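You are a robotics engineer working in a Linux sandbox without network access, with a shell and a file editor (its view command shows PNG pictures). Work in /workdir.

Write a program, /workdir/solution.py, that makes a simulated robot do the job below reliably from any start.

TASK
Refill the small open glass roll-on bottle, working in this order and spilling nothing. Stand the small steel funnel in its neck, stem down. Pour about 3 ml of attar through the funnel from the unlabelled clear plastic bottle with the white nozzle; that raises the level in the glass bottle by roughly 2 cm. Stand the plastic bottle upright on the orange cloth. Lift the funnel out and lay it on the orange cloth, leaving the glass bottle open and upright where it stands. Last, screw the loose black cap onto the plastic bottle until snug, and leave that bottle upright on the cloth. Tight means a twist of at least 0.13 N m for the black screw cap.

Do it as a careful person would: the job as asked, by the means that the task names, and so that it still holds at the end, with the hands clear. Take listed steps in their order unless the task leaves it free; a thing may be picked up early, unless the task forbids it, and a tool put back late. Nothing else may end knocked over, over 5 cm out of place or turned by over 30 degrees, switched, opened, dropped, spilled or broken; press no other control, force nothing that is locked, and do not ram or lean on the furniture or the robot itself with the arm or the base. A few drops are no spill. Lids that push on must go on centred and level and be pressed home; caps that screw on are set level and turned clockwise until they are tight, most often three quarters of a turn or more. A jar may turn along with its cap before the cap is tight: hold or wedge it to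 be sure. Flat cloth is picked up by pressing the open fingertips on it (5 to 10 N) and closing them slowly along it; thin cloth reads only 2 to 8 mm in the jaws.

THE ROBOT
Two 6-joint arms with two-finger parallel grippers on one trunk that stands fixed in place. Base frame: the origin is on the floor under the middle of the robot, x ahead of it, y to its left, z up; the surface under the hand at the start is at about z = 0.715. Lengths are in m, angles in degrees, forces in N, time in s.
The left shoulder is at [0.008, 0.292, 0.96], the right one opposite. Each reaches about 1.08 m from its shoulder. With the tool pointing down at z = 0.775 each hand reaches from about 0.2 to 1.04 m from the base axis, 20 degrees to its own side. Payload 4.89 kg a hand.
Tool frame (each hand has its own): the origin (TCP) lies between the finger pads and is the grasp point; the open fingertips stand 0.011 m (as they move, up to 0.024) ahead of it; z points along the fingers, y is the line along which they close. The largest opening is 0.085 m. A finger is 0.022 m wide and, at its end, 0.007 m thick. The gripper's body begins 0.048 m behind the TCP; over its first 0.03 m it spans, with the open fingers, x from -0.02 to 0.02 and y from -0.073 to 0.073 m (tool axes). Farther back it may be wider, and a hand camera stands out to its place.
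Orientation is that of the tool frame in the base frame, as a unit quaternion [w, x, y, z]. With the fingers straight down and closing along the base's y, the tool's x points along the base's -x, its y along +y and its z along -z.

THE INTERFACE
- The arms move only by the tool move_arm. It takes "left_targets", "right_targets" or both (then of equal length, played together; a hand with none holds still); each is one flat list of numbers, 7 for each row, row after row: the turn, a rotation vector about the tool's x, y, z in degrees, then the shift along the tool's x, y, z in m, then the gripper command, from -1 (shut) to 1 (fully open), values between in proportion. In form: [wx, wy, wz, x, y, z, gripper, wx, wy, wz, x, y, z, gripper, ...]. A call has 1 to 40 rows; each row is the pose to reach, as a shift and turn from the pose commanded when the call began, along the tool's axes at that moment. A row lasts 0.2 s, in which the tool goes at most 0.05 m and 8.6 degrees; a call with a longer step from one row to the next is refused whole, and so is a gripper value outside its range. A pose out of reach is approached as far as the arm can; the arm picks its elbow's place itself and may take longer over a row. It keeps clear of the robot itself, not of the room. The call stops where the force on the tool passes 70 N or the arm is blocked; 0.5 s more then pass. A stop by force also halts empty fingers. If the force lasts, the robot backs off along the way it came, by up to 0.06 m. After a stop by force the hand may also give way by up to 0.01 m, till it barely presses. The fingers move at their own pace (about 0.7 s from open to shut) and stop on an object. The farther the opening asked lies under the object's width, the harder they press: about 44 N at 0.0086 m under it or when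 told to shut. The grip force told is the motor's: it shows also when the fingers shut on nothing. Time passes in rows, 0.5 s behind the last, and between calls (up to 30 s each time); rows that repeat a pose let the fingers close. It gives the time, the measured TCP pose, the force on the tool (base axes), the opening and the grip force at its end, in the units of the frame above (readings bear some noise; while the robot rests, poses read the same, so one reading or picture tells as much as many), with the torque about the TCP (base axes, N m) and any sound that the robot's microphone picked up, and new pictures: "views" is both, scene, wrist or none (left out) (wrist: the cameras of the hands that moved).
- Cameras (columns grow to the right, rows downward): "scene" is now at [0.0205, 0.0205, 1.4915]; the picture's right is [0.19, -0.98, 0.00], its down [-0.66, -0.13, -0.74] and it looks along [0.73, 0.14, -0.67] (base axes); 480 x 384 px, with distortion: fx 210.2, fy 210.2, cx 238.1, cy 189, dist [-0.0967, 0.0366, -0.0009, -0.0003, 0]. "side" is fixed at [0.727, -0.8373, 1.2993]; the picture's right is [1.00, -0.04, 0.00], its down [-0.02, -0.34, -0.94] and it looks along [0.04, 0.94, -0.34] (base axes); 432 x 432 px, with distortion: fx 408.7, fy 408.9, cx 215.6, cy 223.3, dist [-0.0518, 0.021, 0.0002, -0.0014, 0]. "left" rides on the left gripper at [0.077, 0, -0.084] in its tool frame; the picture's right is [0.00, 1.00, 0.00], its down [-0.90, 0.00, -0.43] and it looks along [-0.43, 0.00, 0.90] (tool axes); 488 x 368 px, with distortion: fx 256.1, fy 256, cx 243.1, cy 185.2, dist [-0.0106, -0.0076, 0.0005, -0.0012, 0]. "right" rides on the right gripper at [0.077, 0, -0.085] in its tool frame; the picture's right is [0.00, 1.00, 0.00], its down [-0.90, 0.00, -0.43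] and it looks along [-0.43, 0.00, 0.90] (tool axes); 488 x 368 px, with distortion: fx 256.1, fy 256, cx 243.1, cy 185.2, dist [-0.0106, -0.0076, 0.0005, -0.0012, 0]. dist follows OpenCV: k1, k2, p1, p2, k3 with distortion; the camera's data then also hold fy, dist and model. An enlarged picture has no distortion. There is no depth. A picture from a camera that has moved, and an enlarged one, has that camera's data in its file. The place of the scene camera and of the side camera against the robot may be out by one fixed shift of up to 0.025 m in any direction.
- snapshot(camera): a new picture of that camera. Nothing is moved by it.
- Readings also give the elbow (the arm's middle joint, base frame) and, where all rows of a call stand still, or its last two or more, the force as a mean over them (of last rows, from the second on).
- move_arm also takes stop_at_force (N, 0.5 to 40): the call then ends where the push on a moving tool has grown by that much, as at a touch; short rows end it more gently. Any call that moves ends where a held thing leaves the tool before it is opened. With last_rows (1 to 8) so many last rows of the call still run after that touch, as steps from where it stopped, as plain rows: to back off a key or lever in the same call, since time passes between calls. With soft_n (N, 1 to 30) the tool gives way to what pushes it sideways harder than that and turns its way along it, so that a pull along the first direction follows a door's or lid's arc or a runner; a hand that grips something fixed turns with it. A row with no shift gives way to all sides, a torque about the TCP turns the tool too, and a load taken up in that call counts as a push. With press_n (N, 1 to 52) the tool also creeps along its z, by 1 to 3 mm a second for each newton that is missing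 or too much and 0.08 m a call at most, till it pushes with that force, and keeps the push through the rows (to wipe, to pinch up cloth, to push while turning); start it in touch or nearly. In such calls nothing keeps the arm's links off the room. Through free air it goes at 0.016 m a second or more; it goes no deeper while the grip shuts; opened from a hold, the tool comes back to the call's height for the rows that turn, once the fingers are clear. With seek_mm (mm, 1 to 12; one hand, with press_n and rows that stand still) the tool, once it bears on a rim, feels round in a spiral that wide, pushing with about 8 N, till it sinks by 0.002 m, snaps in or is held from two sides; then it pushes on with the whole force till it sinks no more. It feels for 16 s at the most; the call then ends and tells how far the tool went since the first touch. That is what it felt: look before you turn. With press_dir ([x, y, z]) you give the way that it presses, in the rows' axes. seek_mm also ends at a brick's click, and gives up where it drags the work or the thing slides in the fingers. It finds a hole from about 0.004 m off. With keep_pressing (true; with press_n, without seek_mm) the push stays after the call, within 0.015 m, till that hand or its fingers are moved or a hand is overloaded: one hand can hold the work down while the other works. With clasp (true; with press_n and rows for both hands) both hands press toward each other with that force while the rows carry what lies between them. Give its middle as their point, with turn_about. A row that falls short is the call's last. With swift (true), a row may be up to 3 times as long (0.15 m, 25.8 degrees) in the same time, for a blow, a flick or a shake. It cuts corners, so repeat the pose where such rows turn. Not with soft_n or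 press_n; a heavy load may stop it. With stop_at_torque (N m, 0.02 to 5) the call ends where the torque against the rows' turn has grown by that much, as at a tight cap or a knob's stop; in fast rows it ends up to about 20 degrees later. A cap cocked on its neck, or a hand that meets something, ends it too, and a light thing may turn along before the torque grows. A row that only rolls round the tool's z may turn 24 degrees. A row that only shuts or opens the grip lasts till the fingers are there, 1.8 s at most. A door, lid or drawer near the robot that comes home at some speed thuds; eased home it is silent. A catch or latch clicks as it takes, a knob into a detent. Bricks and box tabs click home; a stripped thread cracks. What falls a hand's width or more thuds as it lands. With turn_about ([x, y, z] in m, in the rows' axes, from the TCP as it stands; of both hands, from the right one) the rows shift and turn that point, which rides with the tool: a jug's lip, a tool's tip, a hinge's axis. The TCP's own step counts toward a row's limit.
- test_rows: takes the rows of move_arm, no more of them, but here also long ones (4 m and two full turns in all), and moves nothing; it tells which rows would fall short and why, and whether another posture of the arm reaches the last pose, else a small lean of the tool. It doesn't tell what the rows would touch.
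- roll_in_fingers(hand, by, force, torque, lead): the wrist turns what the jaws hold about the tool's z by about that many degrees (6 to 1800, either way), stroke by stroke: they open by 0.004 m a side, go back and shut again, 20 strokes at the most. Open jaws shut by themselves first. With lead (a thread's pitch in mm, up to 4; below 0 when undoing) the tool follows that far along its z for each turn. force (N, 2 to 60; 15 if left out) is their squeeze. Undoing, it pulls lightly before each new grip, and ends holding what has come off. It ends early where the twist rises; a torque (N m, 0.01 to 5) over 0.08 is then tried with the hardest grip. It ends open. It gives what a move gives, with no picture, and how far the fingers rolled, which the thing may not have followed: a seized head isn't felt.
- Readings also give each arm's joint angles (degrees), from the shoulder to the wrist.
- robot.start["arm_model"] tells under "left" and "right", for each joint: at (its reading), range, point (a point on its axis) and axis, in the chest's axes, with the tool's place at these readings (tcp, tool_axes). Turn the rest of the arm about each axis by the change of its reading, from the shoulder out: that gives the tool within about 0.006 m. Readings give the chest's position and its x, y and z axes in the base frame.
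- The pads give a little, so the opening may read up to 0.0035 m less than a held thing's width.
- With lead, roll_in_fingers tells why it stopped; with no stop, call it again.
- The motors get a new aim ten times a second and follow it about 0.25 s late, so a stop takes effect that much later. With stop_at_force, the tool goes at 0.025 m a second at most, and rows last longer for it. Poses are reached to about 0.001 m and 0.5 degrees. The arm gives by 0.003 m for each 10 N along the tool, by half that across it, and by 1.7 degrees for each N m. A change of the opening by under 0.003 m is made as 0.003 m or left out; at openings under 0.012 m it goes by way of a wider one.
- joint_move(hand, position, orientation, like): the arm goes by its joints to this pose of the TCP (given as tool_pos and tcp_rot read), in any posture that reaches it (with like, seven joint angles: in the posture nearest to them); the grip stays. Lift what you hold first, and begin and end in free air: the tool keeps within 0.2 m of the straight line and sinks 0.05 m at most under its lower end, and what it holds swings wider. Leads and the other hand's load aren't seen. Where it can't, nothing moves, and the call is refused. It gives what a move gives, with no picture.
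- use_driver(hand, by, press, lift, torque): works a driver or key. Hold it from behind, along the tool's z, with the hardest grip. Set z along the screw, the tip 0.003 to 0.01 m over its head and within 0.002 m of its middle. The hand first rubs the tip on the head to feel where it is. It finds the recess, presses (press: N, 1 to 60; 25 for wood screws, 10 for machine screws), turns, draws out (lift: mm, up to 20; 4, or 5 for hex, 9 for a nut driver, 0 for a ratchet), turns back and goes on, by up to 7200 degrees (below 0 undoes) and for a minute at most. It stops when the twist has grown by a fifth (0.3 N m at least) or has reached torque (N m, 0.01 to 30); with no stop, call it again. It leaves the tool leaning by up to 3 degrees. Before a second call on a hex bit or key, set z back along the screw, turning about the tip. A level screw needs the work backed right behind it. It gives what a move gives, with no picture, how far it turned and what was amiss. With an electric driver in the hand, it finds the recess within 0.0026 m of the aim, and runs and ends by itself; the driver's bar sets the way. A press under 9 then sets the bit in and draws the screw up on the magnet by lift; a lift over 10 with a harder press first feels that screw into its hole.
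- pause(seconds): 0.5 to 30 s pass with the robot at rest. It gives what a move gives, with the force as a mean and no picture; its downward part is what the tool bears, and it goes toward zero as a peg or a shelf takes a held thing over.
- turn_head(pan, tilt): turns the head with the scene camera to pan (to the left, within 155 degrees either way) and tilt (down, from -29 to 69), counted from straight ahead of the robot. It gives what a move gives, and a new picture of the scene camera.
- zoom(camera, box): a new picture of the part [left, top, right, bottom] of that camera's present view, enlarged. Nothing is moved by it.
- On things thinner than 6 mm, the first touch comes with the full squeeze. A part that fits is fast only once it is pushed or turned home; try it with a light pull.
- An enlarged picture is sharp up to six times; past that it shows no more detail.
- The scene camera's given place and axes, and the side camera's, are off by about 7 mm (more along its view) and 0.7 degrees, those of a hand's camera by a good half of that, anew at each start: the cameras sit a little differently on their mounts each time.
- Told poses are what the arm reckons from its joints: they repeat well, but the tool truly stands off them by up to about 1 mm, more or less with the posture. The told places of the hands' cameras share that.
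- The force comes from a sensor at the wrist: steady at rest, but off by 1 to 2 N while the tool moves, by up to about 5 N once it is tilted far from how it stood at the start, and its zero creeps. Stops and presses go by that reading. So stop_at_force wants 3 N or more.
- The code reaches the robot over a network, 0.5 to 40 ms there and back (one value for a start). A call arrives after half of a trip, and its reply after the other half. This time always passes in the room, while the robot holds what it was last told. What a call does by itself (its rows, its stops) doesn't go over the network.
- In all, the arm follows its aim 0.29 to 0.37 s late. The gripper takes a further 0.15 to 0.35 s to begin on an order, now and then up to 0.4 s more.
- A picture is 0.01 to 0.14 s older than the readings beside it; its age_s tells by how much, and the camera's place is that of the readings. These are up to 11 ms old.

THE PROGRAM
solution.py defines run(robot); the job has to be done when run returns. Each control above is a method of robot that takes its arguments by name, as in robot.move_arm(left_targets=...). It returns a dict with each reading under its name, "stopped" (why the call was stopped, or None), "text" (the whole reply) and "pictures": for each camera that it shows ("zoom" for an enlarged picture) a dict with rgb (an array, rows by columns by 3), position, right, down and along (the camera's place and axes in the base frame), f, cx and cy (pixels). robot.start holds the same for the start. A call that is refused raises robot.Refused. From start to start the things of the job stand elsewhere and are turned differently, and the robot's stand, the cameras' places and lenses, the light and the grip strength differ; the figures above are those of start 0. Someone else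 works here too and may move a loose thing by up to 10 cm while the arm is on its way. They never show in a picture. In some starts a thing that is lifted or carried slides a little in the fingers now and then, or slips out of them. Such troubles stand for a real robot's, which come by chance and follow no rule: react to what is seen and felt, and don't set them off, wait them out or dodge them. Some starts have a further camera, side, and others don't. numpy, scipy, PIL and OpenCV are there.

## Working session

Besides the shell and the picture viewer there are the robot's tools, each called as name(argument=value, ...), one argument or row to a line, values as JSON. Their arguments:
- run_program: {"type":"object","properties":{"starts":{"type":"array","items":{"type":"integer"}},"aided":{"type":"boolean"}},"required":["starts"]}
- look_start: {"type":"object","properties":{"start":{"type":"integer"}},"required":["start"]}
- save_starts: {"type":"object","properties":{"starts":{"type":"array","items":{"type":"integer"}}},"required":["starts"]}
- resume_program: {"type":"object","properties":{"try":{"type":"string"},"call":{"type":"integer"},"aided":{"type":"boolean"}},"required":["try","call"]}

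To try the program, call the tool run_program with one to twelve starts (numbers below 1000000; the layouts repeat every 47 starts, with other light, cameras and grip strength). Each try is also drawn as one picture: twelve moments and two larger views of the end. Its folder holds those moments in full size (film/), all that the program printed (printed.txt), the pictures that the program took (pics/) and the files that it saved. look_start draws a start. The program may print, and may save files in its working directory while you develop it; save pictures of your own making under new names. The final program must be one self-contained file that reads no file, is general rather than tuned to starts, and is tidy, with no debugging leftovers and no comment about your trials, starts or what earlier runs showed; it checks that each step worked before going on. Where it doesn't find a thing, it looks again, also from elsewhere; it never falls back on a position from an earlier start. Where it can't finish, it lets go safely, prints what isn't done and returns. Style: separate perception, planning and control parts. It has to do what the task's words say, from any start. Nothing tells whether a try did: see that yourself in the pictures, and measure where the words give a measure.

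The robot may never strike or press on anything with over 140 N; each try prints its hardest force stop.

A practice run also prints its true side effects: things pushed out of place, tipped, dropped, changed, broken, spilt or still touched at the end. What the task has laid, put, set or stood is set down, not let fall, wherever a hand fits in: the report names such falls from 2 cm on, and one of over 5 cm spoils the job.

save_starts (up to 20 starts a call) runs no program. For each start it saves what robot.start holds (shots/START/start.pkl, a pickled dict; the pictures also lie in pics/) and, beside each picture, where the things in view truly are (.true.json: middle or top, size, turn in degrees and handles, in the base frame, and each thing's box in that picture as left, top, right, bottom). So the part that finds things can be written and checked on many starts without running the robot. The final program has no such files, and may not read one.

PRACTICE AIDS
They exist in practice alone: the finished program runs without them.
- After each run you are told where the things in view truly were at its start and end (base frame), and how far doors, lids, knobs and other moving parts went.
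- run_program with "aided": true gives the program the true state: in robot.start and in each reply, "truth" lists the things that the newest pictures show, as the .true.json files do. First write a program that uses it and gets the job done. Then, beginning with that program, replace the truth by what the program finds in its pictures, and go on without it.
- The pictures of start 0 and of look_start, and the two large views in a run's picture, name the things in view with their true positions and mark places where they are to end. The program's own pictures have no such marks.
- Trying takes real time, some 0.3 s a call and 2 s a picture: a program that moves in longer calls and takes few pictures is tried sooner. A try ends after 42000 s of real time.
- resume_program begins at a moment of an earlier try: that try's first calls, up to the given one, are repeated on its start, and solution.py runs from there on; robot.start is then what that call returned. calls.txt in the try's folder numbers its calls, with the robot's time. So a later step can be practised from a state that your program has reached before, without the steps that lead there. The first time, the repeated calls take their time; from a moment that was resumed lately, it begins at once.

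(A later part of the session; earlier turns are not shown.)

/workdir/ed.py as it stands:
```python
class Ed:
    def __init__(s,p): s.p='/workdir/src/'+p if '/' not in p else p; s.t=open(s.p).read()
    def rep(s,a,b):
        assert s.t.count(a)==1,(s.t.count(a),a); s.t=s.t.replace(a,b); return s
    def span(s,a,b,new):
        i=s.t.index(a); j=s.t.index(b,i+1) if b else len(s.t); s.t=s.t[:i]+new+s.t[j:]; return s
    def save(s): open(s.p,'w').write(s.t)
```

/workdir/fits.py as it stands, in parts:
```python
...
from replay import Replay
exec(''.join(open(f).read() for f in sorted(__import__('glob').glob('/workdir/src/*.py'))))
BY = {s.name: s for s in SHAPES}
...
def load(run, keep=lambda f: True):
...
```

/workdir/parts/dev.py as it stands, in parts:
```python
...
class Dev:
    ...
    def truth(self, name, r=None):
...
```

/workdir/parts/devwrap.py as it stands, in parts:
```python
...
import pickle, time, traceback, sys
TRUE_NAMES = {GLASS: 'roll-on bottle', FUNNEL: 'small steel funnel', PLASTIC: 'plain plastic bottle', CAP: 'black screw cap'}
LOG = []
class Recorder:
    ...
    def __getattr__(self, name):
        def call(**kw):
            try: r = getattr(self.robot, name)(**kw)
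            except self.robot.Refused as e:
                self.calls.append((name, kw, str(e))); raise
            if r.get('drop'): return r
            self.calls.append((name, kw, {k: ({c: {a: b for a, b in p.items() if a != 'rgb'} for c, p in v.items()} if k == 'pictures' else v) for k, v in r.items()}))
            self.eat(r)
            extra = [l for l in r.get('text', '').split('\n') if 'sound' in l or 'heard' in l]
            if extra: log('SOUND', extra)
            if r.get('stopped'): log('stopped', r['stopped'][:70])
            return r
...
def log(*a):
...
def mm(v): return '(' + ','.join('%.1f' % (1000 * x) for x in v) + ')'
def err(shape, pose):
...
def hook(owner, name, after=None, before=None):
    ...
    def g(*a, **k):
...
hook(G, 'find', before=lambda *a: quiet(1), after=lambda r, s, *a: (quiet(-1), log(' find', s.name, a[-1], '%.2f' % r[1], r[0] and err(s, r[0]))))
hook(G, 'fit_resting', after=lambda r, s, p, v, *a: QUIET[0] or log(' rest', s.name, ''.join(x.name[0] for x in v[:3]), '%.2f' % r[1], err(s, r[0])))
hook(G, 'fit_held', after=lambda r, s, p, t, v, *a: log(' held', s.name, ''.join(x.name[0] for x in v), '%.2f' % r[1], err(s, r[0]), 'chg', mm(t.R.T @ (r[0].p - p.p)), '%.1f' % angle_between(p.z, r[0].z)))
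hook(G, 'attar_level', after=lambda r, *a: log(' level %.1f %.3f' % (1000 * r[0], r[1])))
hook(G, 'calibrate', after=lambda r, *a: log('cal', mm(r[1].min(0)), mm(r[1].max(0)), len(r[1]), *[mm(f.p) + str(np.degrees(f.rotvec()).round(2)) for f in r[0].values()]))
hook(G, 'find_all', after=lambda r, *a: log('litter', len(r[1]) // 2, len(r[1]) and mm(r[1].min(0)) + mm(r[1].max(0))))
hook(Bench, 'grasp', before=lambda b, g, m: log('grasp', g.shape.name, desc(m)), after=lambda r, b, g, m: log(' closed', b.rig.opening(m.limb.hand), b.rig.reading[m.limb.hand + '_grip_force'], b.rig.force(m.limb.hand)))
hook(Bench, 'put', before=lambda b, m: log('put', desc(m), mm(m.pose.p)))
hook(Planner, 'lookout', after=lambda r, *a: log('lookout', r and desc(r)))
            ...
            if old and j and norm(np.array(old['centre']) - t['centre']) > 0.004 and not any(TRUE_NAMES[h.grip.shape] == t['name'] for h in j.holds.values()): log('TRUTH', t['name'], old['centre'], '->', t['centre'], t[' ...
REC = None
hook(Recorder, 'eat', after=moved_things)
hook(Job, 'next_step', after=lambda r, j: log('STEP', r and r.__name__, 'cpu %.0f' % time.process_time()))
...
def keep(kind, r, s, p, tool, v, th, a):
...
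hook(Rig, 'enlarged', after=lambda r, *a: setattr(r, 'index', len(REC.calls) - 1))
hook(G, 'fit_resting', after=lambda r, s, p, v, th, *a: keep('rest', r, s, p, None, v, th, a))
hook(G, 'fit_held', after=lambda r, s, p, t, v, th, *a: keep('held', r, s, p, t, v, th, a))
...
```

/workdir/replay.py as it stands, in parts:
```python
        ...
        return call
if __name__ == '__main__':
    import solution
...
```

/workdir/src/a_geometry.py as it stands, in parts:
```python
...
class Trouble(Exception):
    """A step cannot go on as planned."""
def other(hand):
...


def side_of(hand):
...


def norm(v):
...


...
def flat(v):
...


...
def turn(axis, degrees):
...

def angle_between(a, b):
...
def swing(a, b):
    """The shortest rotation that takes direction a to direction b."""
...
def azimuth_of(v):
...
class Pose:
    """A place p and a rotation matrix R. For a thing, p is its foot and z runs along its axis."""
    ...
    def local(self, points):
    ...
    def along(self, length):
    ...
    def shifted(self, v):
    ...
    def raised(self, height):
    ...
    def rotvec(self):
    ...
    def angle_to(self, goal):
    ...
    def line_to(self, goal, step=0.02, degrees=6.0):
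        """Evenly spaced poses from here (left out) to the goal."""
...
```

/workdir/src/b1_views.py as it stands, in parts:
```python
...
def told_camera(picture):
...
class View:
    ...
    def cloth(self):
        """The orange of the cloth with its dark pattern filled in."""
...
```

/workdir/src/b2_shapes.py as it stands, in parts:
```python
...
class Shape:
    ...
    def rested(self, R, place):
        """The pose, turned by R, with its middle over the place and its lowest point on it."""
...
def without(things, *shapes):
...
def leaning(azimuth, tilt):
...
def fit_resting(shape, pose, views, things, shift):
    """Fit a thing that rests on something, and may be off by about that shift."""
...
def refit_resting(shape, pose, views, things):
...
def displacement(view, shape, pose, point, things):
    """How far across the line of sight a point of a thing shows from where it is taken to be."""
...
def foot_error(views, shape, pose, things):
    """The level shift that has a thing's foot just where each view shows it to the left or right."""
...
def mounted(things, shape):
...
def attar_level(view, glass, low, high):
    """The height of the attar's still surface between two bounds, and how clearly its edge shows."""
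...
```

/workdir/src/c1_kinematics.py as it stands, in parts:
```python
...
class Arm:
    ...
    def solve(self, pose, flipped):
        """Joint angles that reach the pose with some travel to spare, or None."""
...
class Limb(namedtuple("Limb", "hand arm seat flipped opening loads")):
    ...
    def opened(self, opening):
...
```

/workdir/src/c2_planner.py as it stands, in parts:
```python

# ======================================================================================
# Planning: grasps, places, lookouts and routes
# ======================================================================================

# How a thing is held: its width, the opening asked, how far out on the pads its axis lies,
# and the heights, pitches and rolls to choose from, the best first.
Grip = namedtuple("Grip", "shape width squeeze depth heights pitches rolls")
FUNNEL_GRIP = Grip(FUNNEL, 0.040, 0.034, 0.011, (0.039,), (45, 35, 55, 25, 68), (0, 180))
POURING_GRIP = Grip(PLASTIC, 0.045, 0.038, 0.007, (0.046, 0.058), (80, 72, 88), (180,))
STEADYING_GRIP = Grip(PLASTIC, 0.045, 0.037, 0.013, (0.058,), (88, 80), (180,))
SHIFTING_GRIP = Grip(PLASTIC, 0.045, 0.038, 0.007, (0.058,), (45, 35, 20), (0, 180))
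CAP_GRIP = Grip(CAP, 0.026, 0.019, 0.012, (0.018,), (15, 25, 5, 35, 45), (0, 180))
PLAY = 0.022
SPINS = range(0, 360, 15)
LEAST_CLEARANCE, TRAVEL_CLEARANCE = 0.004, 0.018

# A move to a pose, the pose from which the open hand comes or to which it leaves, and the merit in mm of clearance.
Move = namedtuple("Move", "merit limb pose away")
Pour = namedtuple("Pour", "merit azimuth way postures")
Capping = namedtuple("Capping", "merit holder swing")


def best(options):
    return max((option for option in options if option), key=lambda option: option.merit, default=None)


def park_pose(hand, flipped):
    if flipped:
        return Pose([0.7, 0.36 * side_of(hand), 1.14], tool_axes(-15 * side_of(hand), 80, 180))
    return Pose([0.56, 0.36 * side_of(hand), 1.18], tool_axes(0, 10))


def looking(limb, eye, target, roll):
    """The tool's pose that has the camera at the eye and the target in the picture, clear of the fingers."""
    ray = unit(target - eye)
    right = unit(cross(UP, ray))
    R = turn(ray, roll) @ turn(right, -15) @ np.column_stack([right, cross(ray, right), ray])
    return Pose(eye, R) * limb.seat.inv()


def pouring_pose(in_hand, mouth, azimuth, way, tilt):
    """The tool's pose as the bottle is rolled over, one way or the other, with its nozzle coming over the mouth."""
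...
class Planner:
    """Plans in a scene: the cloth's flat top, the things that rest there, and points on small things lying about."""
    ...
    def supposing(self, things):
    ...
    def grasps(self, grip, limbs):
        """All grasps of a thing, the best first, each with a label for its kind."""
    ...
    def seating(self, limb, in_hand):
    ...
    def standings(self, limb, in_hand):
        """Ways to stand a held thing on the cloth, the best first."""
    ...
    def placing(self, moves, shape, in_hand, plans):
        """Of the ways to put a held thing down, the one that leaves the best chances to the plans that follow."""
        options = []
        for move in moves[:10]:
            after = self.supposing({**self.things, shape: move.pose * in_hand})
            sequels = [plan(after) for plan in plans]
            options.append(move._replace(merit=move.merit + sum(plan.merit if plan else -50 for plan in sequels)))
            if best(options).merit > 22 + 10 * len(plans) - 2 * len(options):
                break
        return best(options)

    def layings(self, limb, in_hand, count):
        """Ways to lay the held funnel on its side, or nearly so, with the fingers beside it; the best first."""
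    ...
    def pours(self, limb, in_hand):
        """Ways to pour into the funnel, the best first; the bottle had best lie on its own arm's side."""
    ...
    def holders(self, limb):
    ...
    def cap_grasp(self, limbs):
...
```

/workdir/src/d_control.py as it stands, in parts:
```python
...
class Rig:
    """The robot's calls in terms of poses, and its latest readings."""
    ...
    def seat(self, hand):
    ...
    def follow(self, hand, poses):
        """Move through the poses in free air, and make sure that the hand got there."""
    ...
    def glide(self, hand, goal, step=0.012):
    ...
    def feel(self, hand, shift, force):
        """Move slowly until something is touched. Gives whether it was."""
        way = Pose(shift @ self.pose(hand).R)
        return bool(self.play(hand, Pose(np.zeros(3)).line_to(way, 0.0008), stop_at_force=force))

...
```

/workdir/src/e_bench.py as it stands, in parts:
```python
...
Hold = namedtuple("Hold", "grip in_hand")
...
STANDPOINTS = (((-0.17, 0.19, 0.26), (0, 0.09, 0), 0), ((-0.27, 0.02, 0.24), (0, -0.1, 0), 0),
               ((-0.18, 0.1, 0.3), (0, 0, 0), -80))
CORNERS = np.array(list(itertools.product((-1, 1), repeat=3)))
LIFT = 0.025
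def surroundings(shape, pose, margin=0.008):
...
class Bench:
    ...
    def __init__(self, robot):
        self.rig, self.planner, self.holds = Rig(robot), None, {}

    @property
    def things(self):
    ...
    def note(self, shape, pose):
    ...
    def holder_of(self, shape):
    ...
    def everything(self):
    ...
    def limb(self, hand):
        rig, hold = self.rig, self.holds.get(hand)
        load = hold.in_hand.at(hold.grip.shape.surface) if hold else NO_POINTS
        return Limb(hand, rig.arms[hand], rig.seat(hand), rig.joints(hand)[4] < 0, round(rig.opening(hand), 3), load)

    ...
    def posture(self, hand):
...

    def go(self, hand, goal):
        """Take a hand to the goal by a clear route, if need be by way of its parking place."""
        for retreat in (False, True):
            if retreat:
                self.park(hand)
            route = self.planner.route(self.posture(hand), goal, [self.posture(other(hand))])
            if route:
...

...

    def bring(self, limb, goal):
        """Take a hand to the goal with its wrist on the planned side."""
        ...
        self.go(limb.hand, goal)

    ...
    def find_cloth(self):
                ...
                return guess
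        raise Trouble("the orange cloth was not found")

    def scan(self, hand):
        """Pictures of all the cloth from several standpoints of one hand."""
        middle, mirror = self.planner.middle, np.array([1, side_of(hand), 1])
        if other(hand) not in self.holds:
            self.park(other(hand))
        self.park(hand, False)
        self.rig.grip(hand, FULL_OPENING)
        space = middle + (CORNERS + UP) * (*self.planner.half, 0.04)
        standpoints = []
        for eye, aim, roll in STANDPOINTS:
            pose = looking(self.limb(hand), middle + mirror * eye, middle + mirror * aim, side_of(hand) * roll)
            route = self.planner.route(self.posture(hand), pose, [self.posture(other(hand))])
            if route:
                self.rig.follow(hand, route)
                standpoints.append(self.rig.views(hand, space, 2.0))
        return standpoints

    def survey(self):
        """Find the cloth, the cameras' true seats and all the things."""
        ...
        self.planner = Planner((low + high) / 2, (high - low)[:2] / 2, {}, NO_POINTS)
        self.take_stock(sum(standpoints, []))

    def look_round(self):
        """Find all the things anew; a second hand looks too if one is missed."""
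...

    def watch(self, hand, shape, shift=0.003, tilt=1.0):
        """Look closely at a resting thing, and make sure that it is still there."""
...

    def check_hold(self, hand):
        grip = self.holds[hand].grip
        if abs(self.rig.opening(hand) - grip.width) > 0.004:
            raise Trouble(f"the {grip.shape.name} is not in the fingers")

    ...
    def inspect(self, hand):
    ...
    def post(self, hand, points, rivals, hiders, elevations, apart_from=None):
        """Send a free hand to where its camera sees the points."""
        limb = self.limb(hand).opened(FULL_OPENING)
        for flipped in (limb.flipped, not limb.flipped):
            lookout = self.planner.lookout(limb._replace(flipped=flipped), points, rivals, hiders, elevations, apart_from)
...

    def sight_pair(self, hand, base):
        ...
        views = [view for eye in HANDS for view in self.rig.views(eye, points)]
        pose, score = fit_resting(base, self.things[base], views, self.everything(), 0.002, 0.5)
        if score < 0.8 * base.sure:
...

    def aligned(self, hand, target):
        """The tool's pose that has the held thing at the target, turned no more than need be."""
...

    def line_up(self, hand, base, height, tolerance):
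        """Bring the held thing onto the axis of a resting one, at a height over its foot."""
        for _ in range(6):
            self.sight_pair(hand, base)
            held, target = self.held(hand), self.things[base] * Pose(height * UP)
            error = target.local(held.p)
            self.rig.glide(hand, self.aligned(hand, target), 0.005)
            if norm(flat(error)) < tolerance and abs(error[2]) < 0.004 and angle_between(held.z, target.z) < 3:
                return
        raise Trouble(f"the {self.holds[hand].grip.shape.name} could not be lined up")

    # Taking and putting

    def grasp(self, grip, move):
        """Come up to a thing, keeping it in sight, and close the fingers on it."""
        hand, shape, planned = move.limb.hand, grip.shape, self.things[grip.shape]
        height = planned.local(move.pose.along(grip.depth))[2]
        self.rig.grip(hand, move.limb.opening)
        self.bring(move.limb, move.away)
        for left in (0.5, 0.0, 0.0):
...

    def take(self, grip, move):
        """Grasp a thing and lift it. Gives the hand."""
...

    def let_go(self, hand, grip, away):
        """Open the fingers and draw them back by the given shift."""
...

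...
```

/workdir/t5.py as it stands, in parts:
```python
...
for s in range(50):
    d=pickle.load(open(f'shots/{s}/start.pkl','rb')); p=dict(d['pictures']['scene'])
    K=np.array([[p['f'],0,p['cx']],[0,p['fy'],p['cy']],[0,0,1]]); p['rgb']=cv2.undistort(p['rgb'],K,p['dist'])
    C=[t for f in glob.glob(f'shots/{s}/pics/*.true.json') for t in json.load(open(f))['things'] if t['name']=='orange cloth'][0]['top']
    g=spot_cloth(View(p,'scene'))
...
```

```bash
cd /workdir && python - <<'E'
from ed import Ed
e=Ed('d_control.py')
e.rep('''        way = Pose(shift @ self.pose(hand).R)
        return bool(self.play(hand, Pose(np.zeros(3)).line_to(way, 0.0008), stop_at_force=force))''','''        steps = Pose(np.zeros(3)).line_to(Pose(shift @ self.pose(hand).R), max(0.0008, norm(shift) / 39))
        return bool(self.play(hand, steps, stop_at_force=force))''')
e.save()

e=Ed('c2_planner.py')
e.rep('sum(plan.merit if plan else -50 for plan in sequels)','sum(plan.merit if plan else HOPELESS for plan in sequels)')
e.rep('LEAST_CLEARANCE, TRAVEL','HOPELESS = -1000\nLEAST_CLEARANCE, TRAVEL')
e.rep('(0.058,), (45, 35, 20), (0, 180))','(0.058,), (45, 30, 60, 80, 100), (0, 180))')
e.save()

e=Ed('e_bench.py')
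e.rep('''        self.rig, self.planner, self.holds = Rig(robot), None, {}
''','''        self.rig, self.planner, self.holds = Rig(robot), None, {}
        self.attempt = 0
''')
e.rep('''        load = hold.in_hand.at(hold.grip.shape.surface) if hold else NO_POINTS
''','''        loads = {hold.grip.shape: hold.in_hand} if hold else {}
''').rep('round(rig.opening(hand), 3), load)','round(rig.opening(hand), 3), loads)')
e.span('    def go(self','    def bring(','''    def travel(self, hand, goal, high):
        """Follow a clear route, if there is one; a high one keeps over whatever may stand on the cloth."""
        for floor in (PLASTIC.height, 0.0) if high else (0.0,):
            route = self.planner.route(self.posture(hand), goal, [self.posture(other(hand))], floor)
            if route:
                self.rig.follow(hand, route)
                return True
        return False

    def go(self, hand, goal):
        """Take a hand to the goal, if need be by way of its parking place. Loads are carried low."""
        if not self.travel(hand, goal, hand not in self.holds):
            self.park(hand)
            if not self.travel(hand, goal, hand not in self.holds):
                raise Trouble(f"the {hand} hand has no clear route")

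    def park(self, hand, flipped=None):
        now = self.limb(hand).flipped
        goal = park_pose(hand, now)
        if norm(goal.p - self.rig.pose(hand).p) > 0.02 and not self.travel(hand, goal, True):
            raise Trouble(f"the {hand} hand has no clear way out")
        if flipped not in (None, now):
            self.rig.flip(hand, park_pose(hand, flipped), flipped)

''')
e.span('    def scan(','    def survey(','''    def scan(self, hand):
        """Pictures of all the cloth from several standpoints of one hand, which differ from attempt to attempt."""
        middle, mirror = self.planner.middle, np.array([1, side_of(hand), 1])
        self.park(other(hand))
        self.park(hand, False)
        self.rig.grip(hand, FULL_OPENING)
        space = middle + (CORNERS + UP) * (*self.planner.half, 0.04)
        aside = turn(UP, (0, 10, -10)[self.attempt % 3])
        standpoints = []
        for eye, aim, roll in STANDPOINTS:
            pose = looking(self.limb(hand), middle + mirror * (aside @ eye), middle + mirror * aim, side_of(hand) * roll)
            if self.travel(hand, pose, True):
                standpoints.append(self.rig.views(hand, space, 2.0))
        if len(standpoints) < 2:
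            raise Trouble(f"the {hand} hand cannot look over the cloth")
        return standpoints

''')
e.rep('''        self.take_stock(sum(standpoints, []))
''','''        self.take_stock(sum(standpoints, []))
        self.surveyed = True
''').rep('        self.attempt = 0\n','        self.attempt, self.surveyed = 0, False\n')
e.span('    def watch(','    def check_hold(','''    def watch(self, hand, shape):
        """Look closely at a resting thing, and make sure that it is still there."""
        self.sight_resting(shape, self.rig.views(hand, surroundings(shape, self.things[shape], 0.012)))

    def sight_resting(self, shape, views):
        pose, score = refit_resting(shape, self.things[shape], views, self.everything())
        if score < 0.8 * shape.sure:
            raise Trouble(f"the {shape.name} is not where it was")
        self.note(shape, pose)

    def gripping(self, hand, grip):
        return abs(self.rig.opening(hand) - grip.width) < 0.004

''')
e.rep('''        if abs(self.rig.opening(hand) - grip.width) > 0.004:
            raise Trouble(f"the {grip.shape.name} is not in''','''        if not self.gripping(hand, grip):
            raise Trouble(f"the {grip.shape.name} is not in''')
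e.rep('''        if abs(self.rig.opening(hand) - grip.width) > 0.004:
            raise Trouble(f"the fingers missed''','''        if not self.gripping(hand, grip):
            raise Trouble(f"the fingers missed''')
e.rep('''        limb = self.limb(hand).opened(FULL_OPENING)
        for flipped''','''        limb, elevations = self.limb(hand).opened(FULL_OPENING), list(np.roll(elevations, self.attempt))
        for flipped''')
e.span('        pose, score = fit_resting(base, self.things[base], views','    def aligned(','''        self.sight_resting(base, views)
        top = self.things[base].along(base.height)
        for view in views:
            view.camera = view.camera.shifted(-displacement(view, base, self.things[base], top, self.everything()))
        self.sight_held(hand, views)
        return views

''')
e.span('    def line_up(','    # Taking','''    def line_up(self, hand, base, height, tolerance):
        """Bring the held thing onto the axis of a resting one, at a height over its foot."""
        grip = self.holds[hand].grip
        for _ in range(6):
            views = self.sight_pair(hand, base)
            held, target = self.held(hand), self.things[base] * Pose(height * UP)
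            held = held.shifted(foot_error(views, grip.shape, held, self.everything()))
            self.holds[hand] = Hold(grip, self.rig.pose(hand).inv() * held)
            self.rig.glide(hand, self.aligned(hand, target), 0.005)
            error = target.local(held.p)
            if norm(flat(error)) < tolerance and abs(error[2]) < 0.004 and angle_between(held.z, target.z) < 3:
                return
        raise Trouble(f"the {grip.shape.name} could not be lined up")

    def height_on(self, hand, base):
        """How high the held thing's foot is over that of a resting one."""
        return self.things[base].local(self.held(hand).p)[2]

''')
e.span('    def take(','    def let_go(','''    def pick_up(self, hand, grip):
        """Count a grasped thing as held."""
        self.holds[hand] = Hold(grip, self.rig.pose(hand).inv() * self.things[grip.shape])
        self.planner = self.planner.supposing(without(self.things, grip.shape))

    def take(self, grip, move):
        """Grasp a thing and lift it. Gives the hand."""
        hand = move.limb.hand
        self.park(other(hand))
        self.grasp(grip, move)
        self.pick_up(hand, grip)
        self.rig.glide(hand, self.rig.pose(hand).raised(LIFT), 0.005)
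        self.inspect(hand)
        return hand

''')
e.span('    def let_go(',None,'''    def release(self, hand):
        hold = self.holds.get(hand)
        self.rig.grip(hand, min(round(self.rig.opening(hand), 3) + PLAY, FULL_OPENING))
        if hold:
            self.note(hold.grip.shape, self.held(hand))
            del self.holds[hand]

    def let_go(self, hand, away):
        """Open the fingers and draw them back by the given shift."""
        self.release(hand)
        self.rig.glide(hand, self.rig.pose(hand).shifted(away))

    def put(self, hand, move):
        """Set the held thing down on the cloth by feel, and see that it stays."""
        shape, target = self.holds[hand].grip.shape, move.pose * self.holds[hand].in_hand
        self.park(other(hand))
        self.go(hand, move.pose.raised(LIFT))
        self.inspect(hand)
        self.rig.glide(hand, self.aligned(hand, target.raised(0.006)), 0.005)
        touched = self.rig.feel(hand, -0.017 * UP, 3.0)
        self.check_hold(hand)
        if not touched and shape is not FUNNEL:
            raise Trouble(f"the {shape.name} did not touch down")
        self.let_go(hand, move.away.p - move.pose.p)
        pose = self.things[shape]
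        resting = leaning(azimuth_of(pose.z), shape.rests[0] if shape is FUNNEL else 0)
        self.note(shape, shape.rested(resting, flat(pose.along(shape.height / 2)) + self.planner.middle[2] * UP))
        self.watch(hand, shape)

    def set_down(self, hand, plans=()):
        """Put the held thing where it leaves the best chances to the plans that follow."""
        grip, in_hand = self.holds[hand]
        limb = self.limb(hand).opened(grip.width + PLAY)
        moves = self.planner.layings(limb, in_hand, 12) if grip.shape is FUNNEL else self.planner.standings(limb, in_hand)
        move = self.planner.placing(moves, grip.shape, in_hand, plans)
        if not move:
            raise Trouble(f"there is no place for the {grip.shape.name}")
        self.put(hand, move)

    def restand(self, grip, plans=()):
        """Stand a thing where the plans become possible, if there is such a place. Gives whether there was."""
        move = self.planner.grasp(grip, self.limbs(), lambda after, limb, in_hand: after.placing(
            after.standings(limb, in_hand), grip.shape, in_hand, plans))
        if not move or move.merit < HOPELESS / 2:
            return False
        self.set_down(self.take(grip, move), plans)
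        return True

    def fetch(self, grip, plan):
        """Have a thing in a hand, taken as the plan says; what is in the way is moved first. Gives the hand."""
        hand = self.holder_of(grip.shape)
        if hand:
            return hand
        move = plan(self.planner)
        if not move and any(self.restand(shifting, [plan]) for shifting in (SHIFTING_GRIP, CAP_GRIP)):
            move = plan(self.planner)
        if not move:
            raise Trouble(f"the {grip.shape.name} cannot be reached")
        return self.take(grip, move)
''')
e.save()

open('/workdir/src/f_job.py','w').write('''

# ======================================================================================
# The job
# ======================================================================================

RISE, RISE_SLACK = 0.0195, 0.0012
THREAD_PITCH = 0.0024
PATIENCE = 8


class Job(Bench):
    """The steps, and the choice of the next one from what is known of the scene."""

    def __init__(self, robot):
        super().__init__(robot)
        self.first_level = self.level = None
        self.poured = self.tight = False

    def next_step(self):
        if not self.surveyed:
            return self.survey
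        missing = [shape.name for shape in SHAPES if shape not in self.everything()]
        if missing:
            raise Trouble(f"not found: {', '.join(missing)}")
        if PLASTIC in self.things and self.things[PLASTIC].tilt > 20:
            step, needed = self.right_bottle, None
        elif not self.poured:
            step, needed = (self.pour, PLASTIC) if mounted(self.things, FUNNEL) else (self.seat_funnel, FUNNEL)
        elif self.holder_of(PLASTIC):
            step, needed = self.stand_bottle, PLASTIC
        elif self.holder_of(FUNNEL) or mounted(self.things, FUNNEL):
            step, needed = self.lay_funnel, FUNNEL
        elif not (self.tight and mounted(self.things, CAP)):
            step, needed = self.screw_cap, CAP
        else:
            return None
        return step if all(hold.grip.shape is needed for hold in self.holds.values()) else self.empty_hands

    def empty_hands(self):
        for hand in list(self.holds):
            self.set_down(hand)

    def right_bottle(self):
        if not self.restand(SHIFTING_GRIP):
            raise Trouble("the plastic bottle lies where it cannot be stood up")

    # The funnel goes in

    def seat_funnel(self):
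        hand = self.fetch(FUNNEL_GRIP, lambda planner: planner.grasp(FUNNEL_GRIP, self.limbs(), Planner.seating))
        move = self.planner.seating(self.limb(hand).opened(FUNNEL_GRIP.width + PLAY), self.holds[hand].in_hand)
        if not move:
            raise Trouble("the funnel cannot be brought to the glass bottle")
        glass, watcher = self.things[GLASS], other(hand)
        self.go(hand, move.pose.raised(0.035))
        sight = azimuth_of(glass.p - (move.pose * self.rig.seat(hand)).p)
        self.post(watcher, glass.at(GLASS.surface[GLASS.surface[:, 2] > 0.035][::3]),
                  [self.limb(hand).at(move.pose), self.posture(hand)], without(self.things, GLASS), (15, 22, 30), sight)
        self.insert(hand)
        self.let_go(hand, move.away.p - move.pose.p)
        self.watch(watcher, GLASS)
        self.watch(watcher, FUNNEL)

    def insert(self, hand):
        """Lower the funnel's stem into the neck; where it meets the rim, lift it and aim again."""
        hover = GLASS.height + 0.004
        for _ in range(5):
            self.line_up(hand, GLASS, hover, 0.0013)
            self.rig.feel(hand, (FUNNEL_SEAT + 0.0015 - hover) * UP, 3.0)
            self.sight_pair(hand, GLASS)
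            place = self.things[GLASS].local(self.held(hand).p)
            if place[2] < FUNNEL_SEAT + 0.006 and norm(flat(place)) < 0.004:
                return
            self.rig.glide(hand, self.rig.pose(hand).raised(hover + 0.003 - place[2]), 0.004)
        raise Trouble("the funnel's stem does not go into the neck")

    # Pouring

    def pour(self):
        hand = self.fetch(POURING_GRIP, lambda planner: planner.grasp(
            POURING_GRIP, self.limbs(), lambda after, limb, in_hand: best(after.pours(limb, in_hand))))
        watcher, pour = other(hand), best(self.planner.pours(self.limb(hand), self.holds[hand].in_hand))
        if not pour:
            self.set_down(hand)
            raise Trouble("the plastic bottle cannot be tipped over the funnel")
        self.go(hand, pour.postures[0].pose)
        self.post(watcher, self.things[GLASS].at(GLASS.surface[GLASS.surface[:, 2] < 0.04][::3]), pour.postures,
                  without(self.things, GLASS), (22, 30, 15))
        self.watch(watcher, GLASS)
        self.read_level(watcher)
        try:
            self.tip(hand, pour, 60)
            self.sight_pair(hand, FUNNEL)
            self.dose(hand, pour)
        finally:
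            self.tip(hand, pour, 0)

    def tip(self, hand, pour, tilt):
        now, mouth = self.held(hand).tilt, self.things[FUNNEL].along(FUNNEL.height)
        self.rig.follow(hand, [pouring_pose(self.holds[hand].in_hand, mouth, pour.azimuth, pour.way, between)
                               for between in np.linspace(now, tilt, 2 + int(abs(tilt - now) / 4))[1:]])

    def read_level(self, hand):
        """Wait until the attar in the glass bottle lies still, and note its level."""
        glass, last = self.things[GLASS], -1.0
        low, high = (0.006, 0.025) if self.level is None else (self.level - 0.002, min(self.level + 0.018, 0.046))
        for _ in range(5):
            self.rig.wait(2)
            view = self.rig.views(hand, glass.along(0.025) + CORNERS * (0.012, 0.012, 0.028))[0]
            level, clearness = attar_level(view, glass, low, high)
            if clearness > 0.45 or (clearness > 0.25 and abs(level - last) < 0.0005):
                self.first_level, self.level = self.first_level or level, level
                return
            last = level
        raise Trouble("the level in the glass bottle cannot be read")

    def dose(self, hand, pour):
        """Pour in small portions, tipping farther while little comes, until the level has risen enough."""
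        tilt, flow, lag = 78, 0.0, 1.0
        while (wanted := self.first_level + RISE - self.level) > RISE_SLACK:
            if tilt > 135:
                raise Trouble("no more attar comes out")
            seconds = float(np.clip(0.85 * wanted / max(flow, 0.0013) - lag, 0.5, 4.0 if flow > 0.0005 else 1.5))
            before = self.level
            self.tip(hand, pour, tilt)
            self.rig.wait(seconds)
            self.tip(hand, pour, max(tilt - 18, 70))
            self.read_level(other(hand))
            self.inspect(hand)
            flow = (self.level - before) / (seconds + lag)
            tilt += 6 if flow < 0.0002 else 3 if flow < 0.0006 else 0
        self.poured = True

    # The bottle and the funnel go back on the cloth

    def stand_bottle(self):
        limbs = self.limbs()
        self.set_down(self.holder_of(PLASTIC), [
            lambda after: after.supposing(without(after.things, FUNNEL)).cap_grasp(limbs),
            lambda after: best(grasp for _, grasp in after.grasps(FUNNEL_GRIP, limbs))])

    def lay_funnel(self):
        hand = self.fetch(FUNNEL_GRIP, lambda planner: planner.grasp(
            FUNNEL_GRIP, self.limbs(), lambda after, limb, in_hand: best(after.layings(limb, in_hand, 4))))
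        self.set_down(hand, [lambda after: after.cap_grasp(self.limbs())])

    # The cap goes on

    def screw_cap(self):
        self.tight = False
        hand, capping = self.regain_cap() if self.cap_is_on() else self.put_cap_on()
        span = 15 * (len(capping.swing) - 1)
        steps = [self.screwed(hand, angle, 0.0) for angle in range(5, span + 1, 5)]
        self.rig.play(hand, steps + steps[-1:], press_n=6, press_dir=(-self.holds[hand].in_hand.z).tolist(),
                      stop_at_torque=0.3)
        self.tighten(hand, capping.swing[0], span)
        self.let_go(hand, 0.04 * UP)
        self.park(hand)
        self.let_go(other(hand), capping.holder.away.p - capping.holder.pose.p)

    def cap_is_on(self):
        things = self.everything()
        return mounted(things, CAP) and things[PLASTIC].local(things[CAP].p)[2] < CAP_SEAT + 0.0055

    def plan_capping(self, limb, in_hand):
        planner = self.planner.supposing(without(self.things, CAP))
        capping = planner.capping(limb.opened(CAP_GRIP.width + PLAY), in_hand, planner.holders(self.limb(other(limb.hand))))
        if not capping:
            raise Trouble("the hands have no room to screw the cap on")
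        return capping

    def put_cap_on(self):
        """Fetch the cap, hold the bottle with the other hand, and feel the cap onto the neck."""
        hand = self.fetch(CAP_GRIP, lambda planner: planner.cap_grasp(self.limbs()))
        capping = self.plan_capping(self.limb(hand), self.holds[hand].in_hand)
        self.go(hand, capping.swing[0].raised(0.033))
        self.grasp(STEADYING_GRIP, capping.holder)
        for _ in range(3):
            self.line_up(hand, PLASTIC, PLASTIC.height + 0.005, 0.003)
            self.rig.feel(hand, -0.028 * self.things[PLASTIC].z, 4.0)
            self.check_hold(hand)
            self.rig.play(hand, [Pose(np.zeros(3))] * 3, press_n=10, seek_mm=5,
                          press_dir=(-self.holds[hand].in_hand.z).tolist())
            if self.cap_is_on():
                return hand, capping
            self.rig.glide(hand, self.rig.pose(hand).raised(0.016), 0.004)
        raise Trouble("the cap does not go onto the neck")

    def regain_cap(self):
        """Hold the bottle, and grasp the cap that already sits on its neck."""
        move = self.planner.cap_grasp(self.limbs())
        if not move:
            raise Trouble("the cap on the bottle cannot be reached")
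        hand, capping = move.limb.hand, self.plan_capping(move.limb, move.pose.inv() * self.things[CAP])
        self.park(hand, move.limb.flipped)
        self.grasp(STEADYING_GRIP, capping.holder)
        self.grasp(CAP_GRIP, move._replace(pose=capping.swing[0], away=capping.swing[0].raised(0.05)))
        self.pick_up(hand, CAP_GRIP)
        return hand, capping

    def screwed(self, hand, degrees, pitch=THREAD_PITCH):
        """The tool's step as the held cap turns clockwise along its thread."""
        in_hand = self.holds[hand].in_hand
        return in_hand * Pose(-pitch * degrees / 360 * UP, turn(UP, -degrees)) * in_hand.inv()

    def tighten(self, hand, first, span):
        """Turn the cap stroke by stroke, each from the first pose on, until the wrists feel it tight."""
        bottle, twist, certainty = self.things[PLASTIC], 0.0, 0.0

        def felt():
            return 0.8 * self.rig.twist(hand, bottle) - 0.2 * self.rig.twist(other(hand), bottle)

        for _ in range(900 // span):
            self.rig.grip(hand, CAP_GRIP.width + PLAY)
            tool = self.rig.aims[hand]
            back = -(Pose(tool.p, first.R @ tool.R.T).rotvec() @ -UP) * 180 / math.pi
            self.rig.follow(hand, [tool * self.screwed(hand, -angle, 0.0) for angle in np.linspace(0, back, 16)[1:]])
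            rest, turned = felt(), 0
            self.rig.grip(hand, CAP_GRIP.squeeze)
            self.check_hold(hand)
            while turned < span:
                angle = min(6 if twist < 0.07 else 2, span - turned)
                self.rig.play(hand, [self.screwed(hand, angle)] * 3)
                turned, twist = turned + angle, felt() - rest
                certainty += np.interp(twist, (0.16, 0.2, 0.3), (0.0, 0.2, 1.0))
                if certainty >= 1:
                    self.tight = True
                    return
        raise Trouble("the cap does not get tight")

    # Running the steps

    def clear_hands(self):
        """Let go of all but what is being carried, and park the hands, the upper one first."""
        for hand in sorted(HANDS, key=lambda hand: -self.rig.pose(hand).p[2]):
            hold = self.holds.get(hand)
            if hold and not self.gripping(hand, hold.grip):
                del self.holds[hand]
            if hand not in self.holds or (hold.grip.shape is CAP and self.cap_is_on()):
                self.release(hand)
            self.park(hand)

    def work(self):
        """Do what is left to do, and then look whether all is as it should be."""
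        if self.surveyed:
            self.clear_hands()
            self.look_round()
        while step := self.next_step():
            step()
        self.look_round()
        self.clear_hands()
        if self.next_step():
            raise Trouble("the things are not as they should be")

    def give_up(self):
        """Set down what is held, where there is room or else straight below, and tell what is not done."""
        def lower():
            for hand in list(self.holds):
                self.rig.feel(hand, (TABLE - self.rig.pose(hand).p[2]) * UP, 3.0)
                self.let_go(hand, 0.05 * UP)

        for action in (self.clear_hands, self.empty_hands, lower, self.clear_hands) if self.planner else ():
            try:
                action()
            except Trouble as trouble:
                print(f"Trouble: {trouble}.")
        things = self.things if self.planner else {}
        done = {"pouring the attar through the funnel": self.poured,
                "standing the plastic bottle on the cloth": PLASTIC in things and things[PLASTIC].tilt < 20,
                "leaving the glass bottle upright": GLASS in things,
                "laying the funnel on the cloth": self.poured and FUNNEL in things and not mounted(things, FUNNEL),
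                "screwing the cap on": self.tight and mounted(things, CAP)}
        print("Not done, or not seen to be done:", "; ".join(step for step in done if not done[step]) or "the last check")

    def run(self):
        for self.attempt in range(PATIENCE):
            try:
                return self.work()
            except Trouble as trouble:
                print(f"Trouble: {trouble}.")
        self.give_up()


def run(robot):
    Job(robot).run()
''')
e=Ed('f_job.py')
e.rep('back = -(Pose(tool.p, first.R @ tool.R.T).rotvec() @ -UP) * 180 / math.pi','back = math.degrees(Pose(tool.p, first.R @ tool.R.T).rotvec()[2])').save()
e=Ed('e_bench.py'); e.span('    def height_on(','    # Taking','').save()
e=Ed('/workdir/parts/devwrap.py')
e.rep("hook(Bench, 'put', before=lambda b, m:","hook(Bench, 'put', before=lambda b, h, m:")
e.rep("hook(G, 'fit_resting', after=lambda r, s, p, v, *a: QUIET[0] or log(","hook(G, 'refit_resting', after=lambda r, s, p, v, *a: len(v) > 4 and r[1] > s.sure or log(")
e.rep("hook(G, 'fit_resting', after=lambda r, s, p, v, th, *a: keep(","hook(G, 'refit_resting', after=lambda r, s, p, v, th, *a: keep(")
e.rep("hook(G, 'calibrate'","hook(G, 'foot_error', after=lambda r, *a: log('  foot', mm(r)))\nhook(Job, 'tip', before=lambda j, h, p, t: t > j.held(h).tilt and log(' tip', t))\nhook(Bench, 'restand', before=lambda b, g, *a: log('RESTAND', g.shape.name))\nhook(G, 'calibrate'")
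e.rep("log('litter', len(r[1]) // 2, len(r[1]) and mm(r[1].min(0)) + mm(r[1].max(0)))","log('stock', *[s.name[:3] + err(s, p) for s, p in r[0].items()], 'litter', len(r[1]) // 2)")
e.rep('''REC = None
''','''INHAND = {}
def slid(_, rec, r):
    j = JOB[0]
    if REC is not rec or not j or 'left_tcp_rot' not in r: return
    for h in HANDS:
        hold = j.holds.get(h); n, t = rec.truth.get(TRUE_NAMES[hold.grip.shape], (0, None)) if hold else (0, None)
        if not hold or j.rig.asked[h] > hold.grip.width: INHAND.pop(h, 0)
        elif t and n == len(rec.calls):
            w, *xyz = r[h + '_tcp_rot']; c = Pose(r[h + '_tool_pos'], Rotation.from_quat([*xyz, w]).as_matrix()).local(t['centre'])
            if h in INHAND and norm(c - INHAND[h]) > 0.003: log('SLID', t['name'], mm(c - INHAND[h]), 'tilt', t['tilt'], 'open', r[h + '_opening'])
            INHAND[h] = c
hook(Recorder, 'eat', after=slid)
REC = None
''')
e.save()
E
./build.sh && cat > t6.py <<'E'
"""Offline: run the job's planning chain on true layouts with a fake robot (no pictures)."""
import json, glob, pickle, time, sys
exec(''.join(open(f).read() for f in sorted(glob.glob('/workdir/src/*.py'))))
NAMES = {GLASS: 'roll-on bottle', FUNNEL: 'small steel funnel', PLASTIC: 'plain plastic bottle', CAP: 'black screw cap'}
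def d(m):
    z=m.pose.z; return '%s%s%d/%d%s m%.0f'%(m.limb.hand[0],'F' if m.limb.flipped else '',azimuth_of(z),angle_between(z,-UP),'^'*int(m.pose.R[2,0]>0),m.merit)
class FakeRig(Rig):
    def __init__(self, start):
        self.reading=dict(start); self.arms={h:Arm(start,h) for h in HANDS}; self.lenses=start['pictures']
        self.seats={h:Rig.pose(self,h).inv()*told_camera(self.lenses[h]) for h in HANDS}; self.fixes={h:Pose(np.zeros(3)) for h in HANDS}
        self.aims={h:Rig.pose(self,h) for h in HANDS}; self.asked={h:.085 for h in HANDS}; self.fl={h:False for h in HANDS}; self.rows=0
    def pose(self,h): return self.aims[h]
    def joints(self,h):
        q=self.arms[h].solve(self.aims[h],self.fl[h])
        if q is None: raise Trouble('FAKE: unreachable')
        return q
    def opening(self,h): return {.034:.04,.038:.044,.037:.044,.019:.026}.get(self.asked[h],self.asked[h])
    def play(self,h,steps,**k):
        a=self.aims[h]; last=Pose(np.zeros(3))
        for s in steps:
            assert norm(s.p-last.p)<.05 and s.angle_to(last)<8.6,('step',norm(s.p-last.p),s.angle_to(last)); last=s
            self.aims[h]=a*s; self.joints(h); self.rows+=1
        assert len(steps)<=40
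    def flip(self,h,pose,f): self.aims[h]=pose; self.fl[h]=f
    def wait(self,s): pass
    def views(self,*a): return []
    def twist(self,h,a): self.tw=getattr(self,'tw',0)+.0004; return self.tw**2*1e3*(h==self.caphand)
    def feel(self,h,shift,f):
        L=norm(shift); shift=shift*({.017:.006,.028:.0235}.get(round(L,3),L)/L); self.aims[h]=self.aims[h].shifted(shift); self.caphand=h; return True
class Fake(Job):
    def __init__(self,s,jit=None):
        th={}
        for f in glob.glob(f'shots/{s}/pics/*.true.json'):
            for t in json.load(open(f))['things']: th.setdefault(t['name'],t)
        C=np.array(th['orange cloth']['top']); things={sh:Pose([*th[NAMES[sh]]['centre'][:2],0.845]) for sh in (GLASS,FUNNEL,PLASTIC)}
        if s==18: things[FUNNEL]=FUNNEL.rested(leaning(-95,68),things[FUNNEL].p)
        things[CAP]=Pose(C+[-0.032,0.051,0])
        if jit: jit(things,C)
        self.rig=FakeRig(pickle.load(open(f'shots/{s}/start.pkl','rb'))); self.holds={}; self.attempt=0; self.surveyed=True; self.first_level=self.level=None; self.poured=self.tight=False; self.o=[]
        self.planner=Planner(C+[-0.004,0.008,0],(0.125,0.195),things,C+np.array([[0.02+x,-0.006+y,z] for x in(-.006,.006) for y in (-.006,.006) for z in (.006,.014)]))
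    def sight_resting(self,*a): pass
    def sight_held(self,*a): pass
    def line_up(self,h,base,height,t): self.rig.glide(h,self.aligned(h,self.things[base]*Pose(height*UP)))
    def sight_pair(self,*a): pass
    def take_stock(self,v): return []
    def read_level(self,h): self.first_level=.01; self.level=(self.level or .01)+.004*(self.held(other(h)).tilt>100)
    def grasp(self,g,m): self.o.append(g.shape.name[0].upper()+' '+d(m)); super().grasp(g,m)
    def put(self,h,m): self.o.append('put%.0f'%m.merit); super().put(h,m)
    def restand(self,g,p=()): self.o.append('RESTAND'); return super().restand(g,p)
    def tighten(self,h,f,span): self.o.append('span%d'%span); self.tight=True
def go(s,jit=None):
    t=time.time(); j=Fake(s,jit)
    try: j.work()
    except Trouble as e: j.o.append('TROUBLE '+str(e))
    except Exception as e:
        import traceback; j.o.append('CRASH '+traceback.format_exc()[-600:])
    print(s,'|'.join(j.o),'rows',j.rig.rows,'%.0fs'%(time.time()-t),flush=True)
if __name__=='__main__':
    for s in eval(sys.argv[1]): go(s)
E
export OMP_NUM_THREADS=1 OPENBLAS_NUM_THREADS=1; timeout 500 python t6.py '[0,1,2]'
```

```text
1912 solution.py
0 F r14/25 m29|P lF-14/88^ m8|put37|F r14/44 m25|put23|C r59/45 m14|P lF-47/88^ m12|TROUBLE the left hand fell short of its aim rows 926 13s
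1 F r14/45 m32|P lF-14/72^ m13|put39|F r14/55 m25|put26|C l-30/14 m15|P rF20/88^ m10|span90 rows 1154 22s
2 F r14/45 m31|P lF-59/80^ m13|put38|F r15/45 m26|put22|C r-14/14 m12|P lF-40/88^ m12|TROUBLE the left hand fell short of its aim rows 986 16s
```

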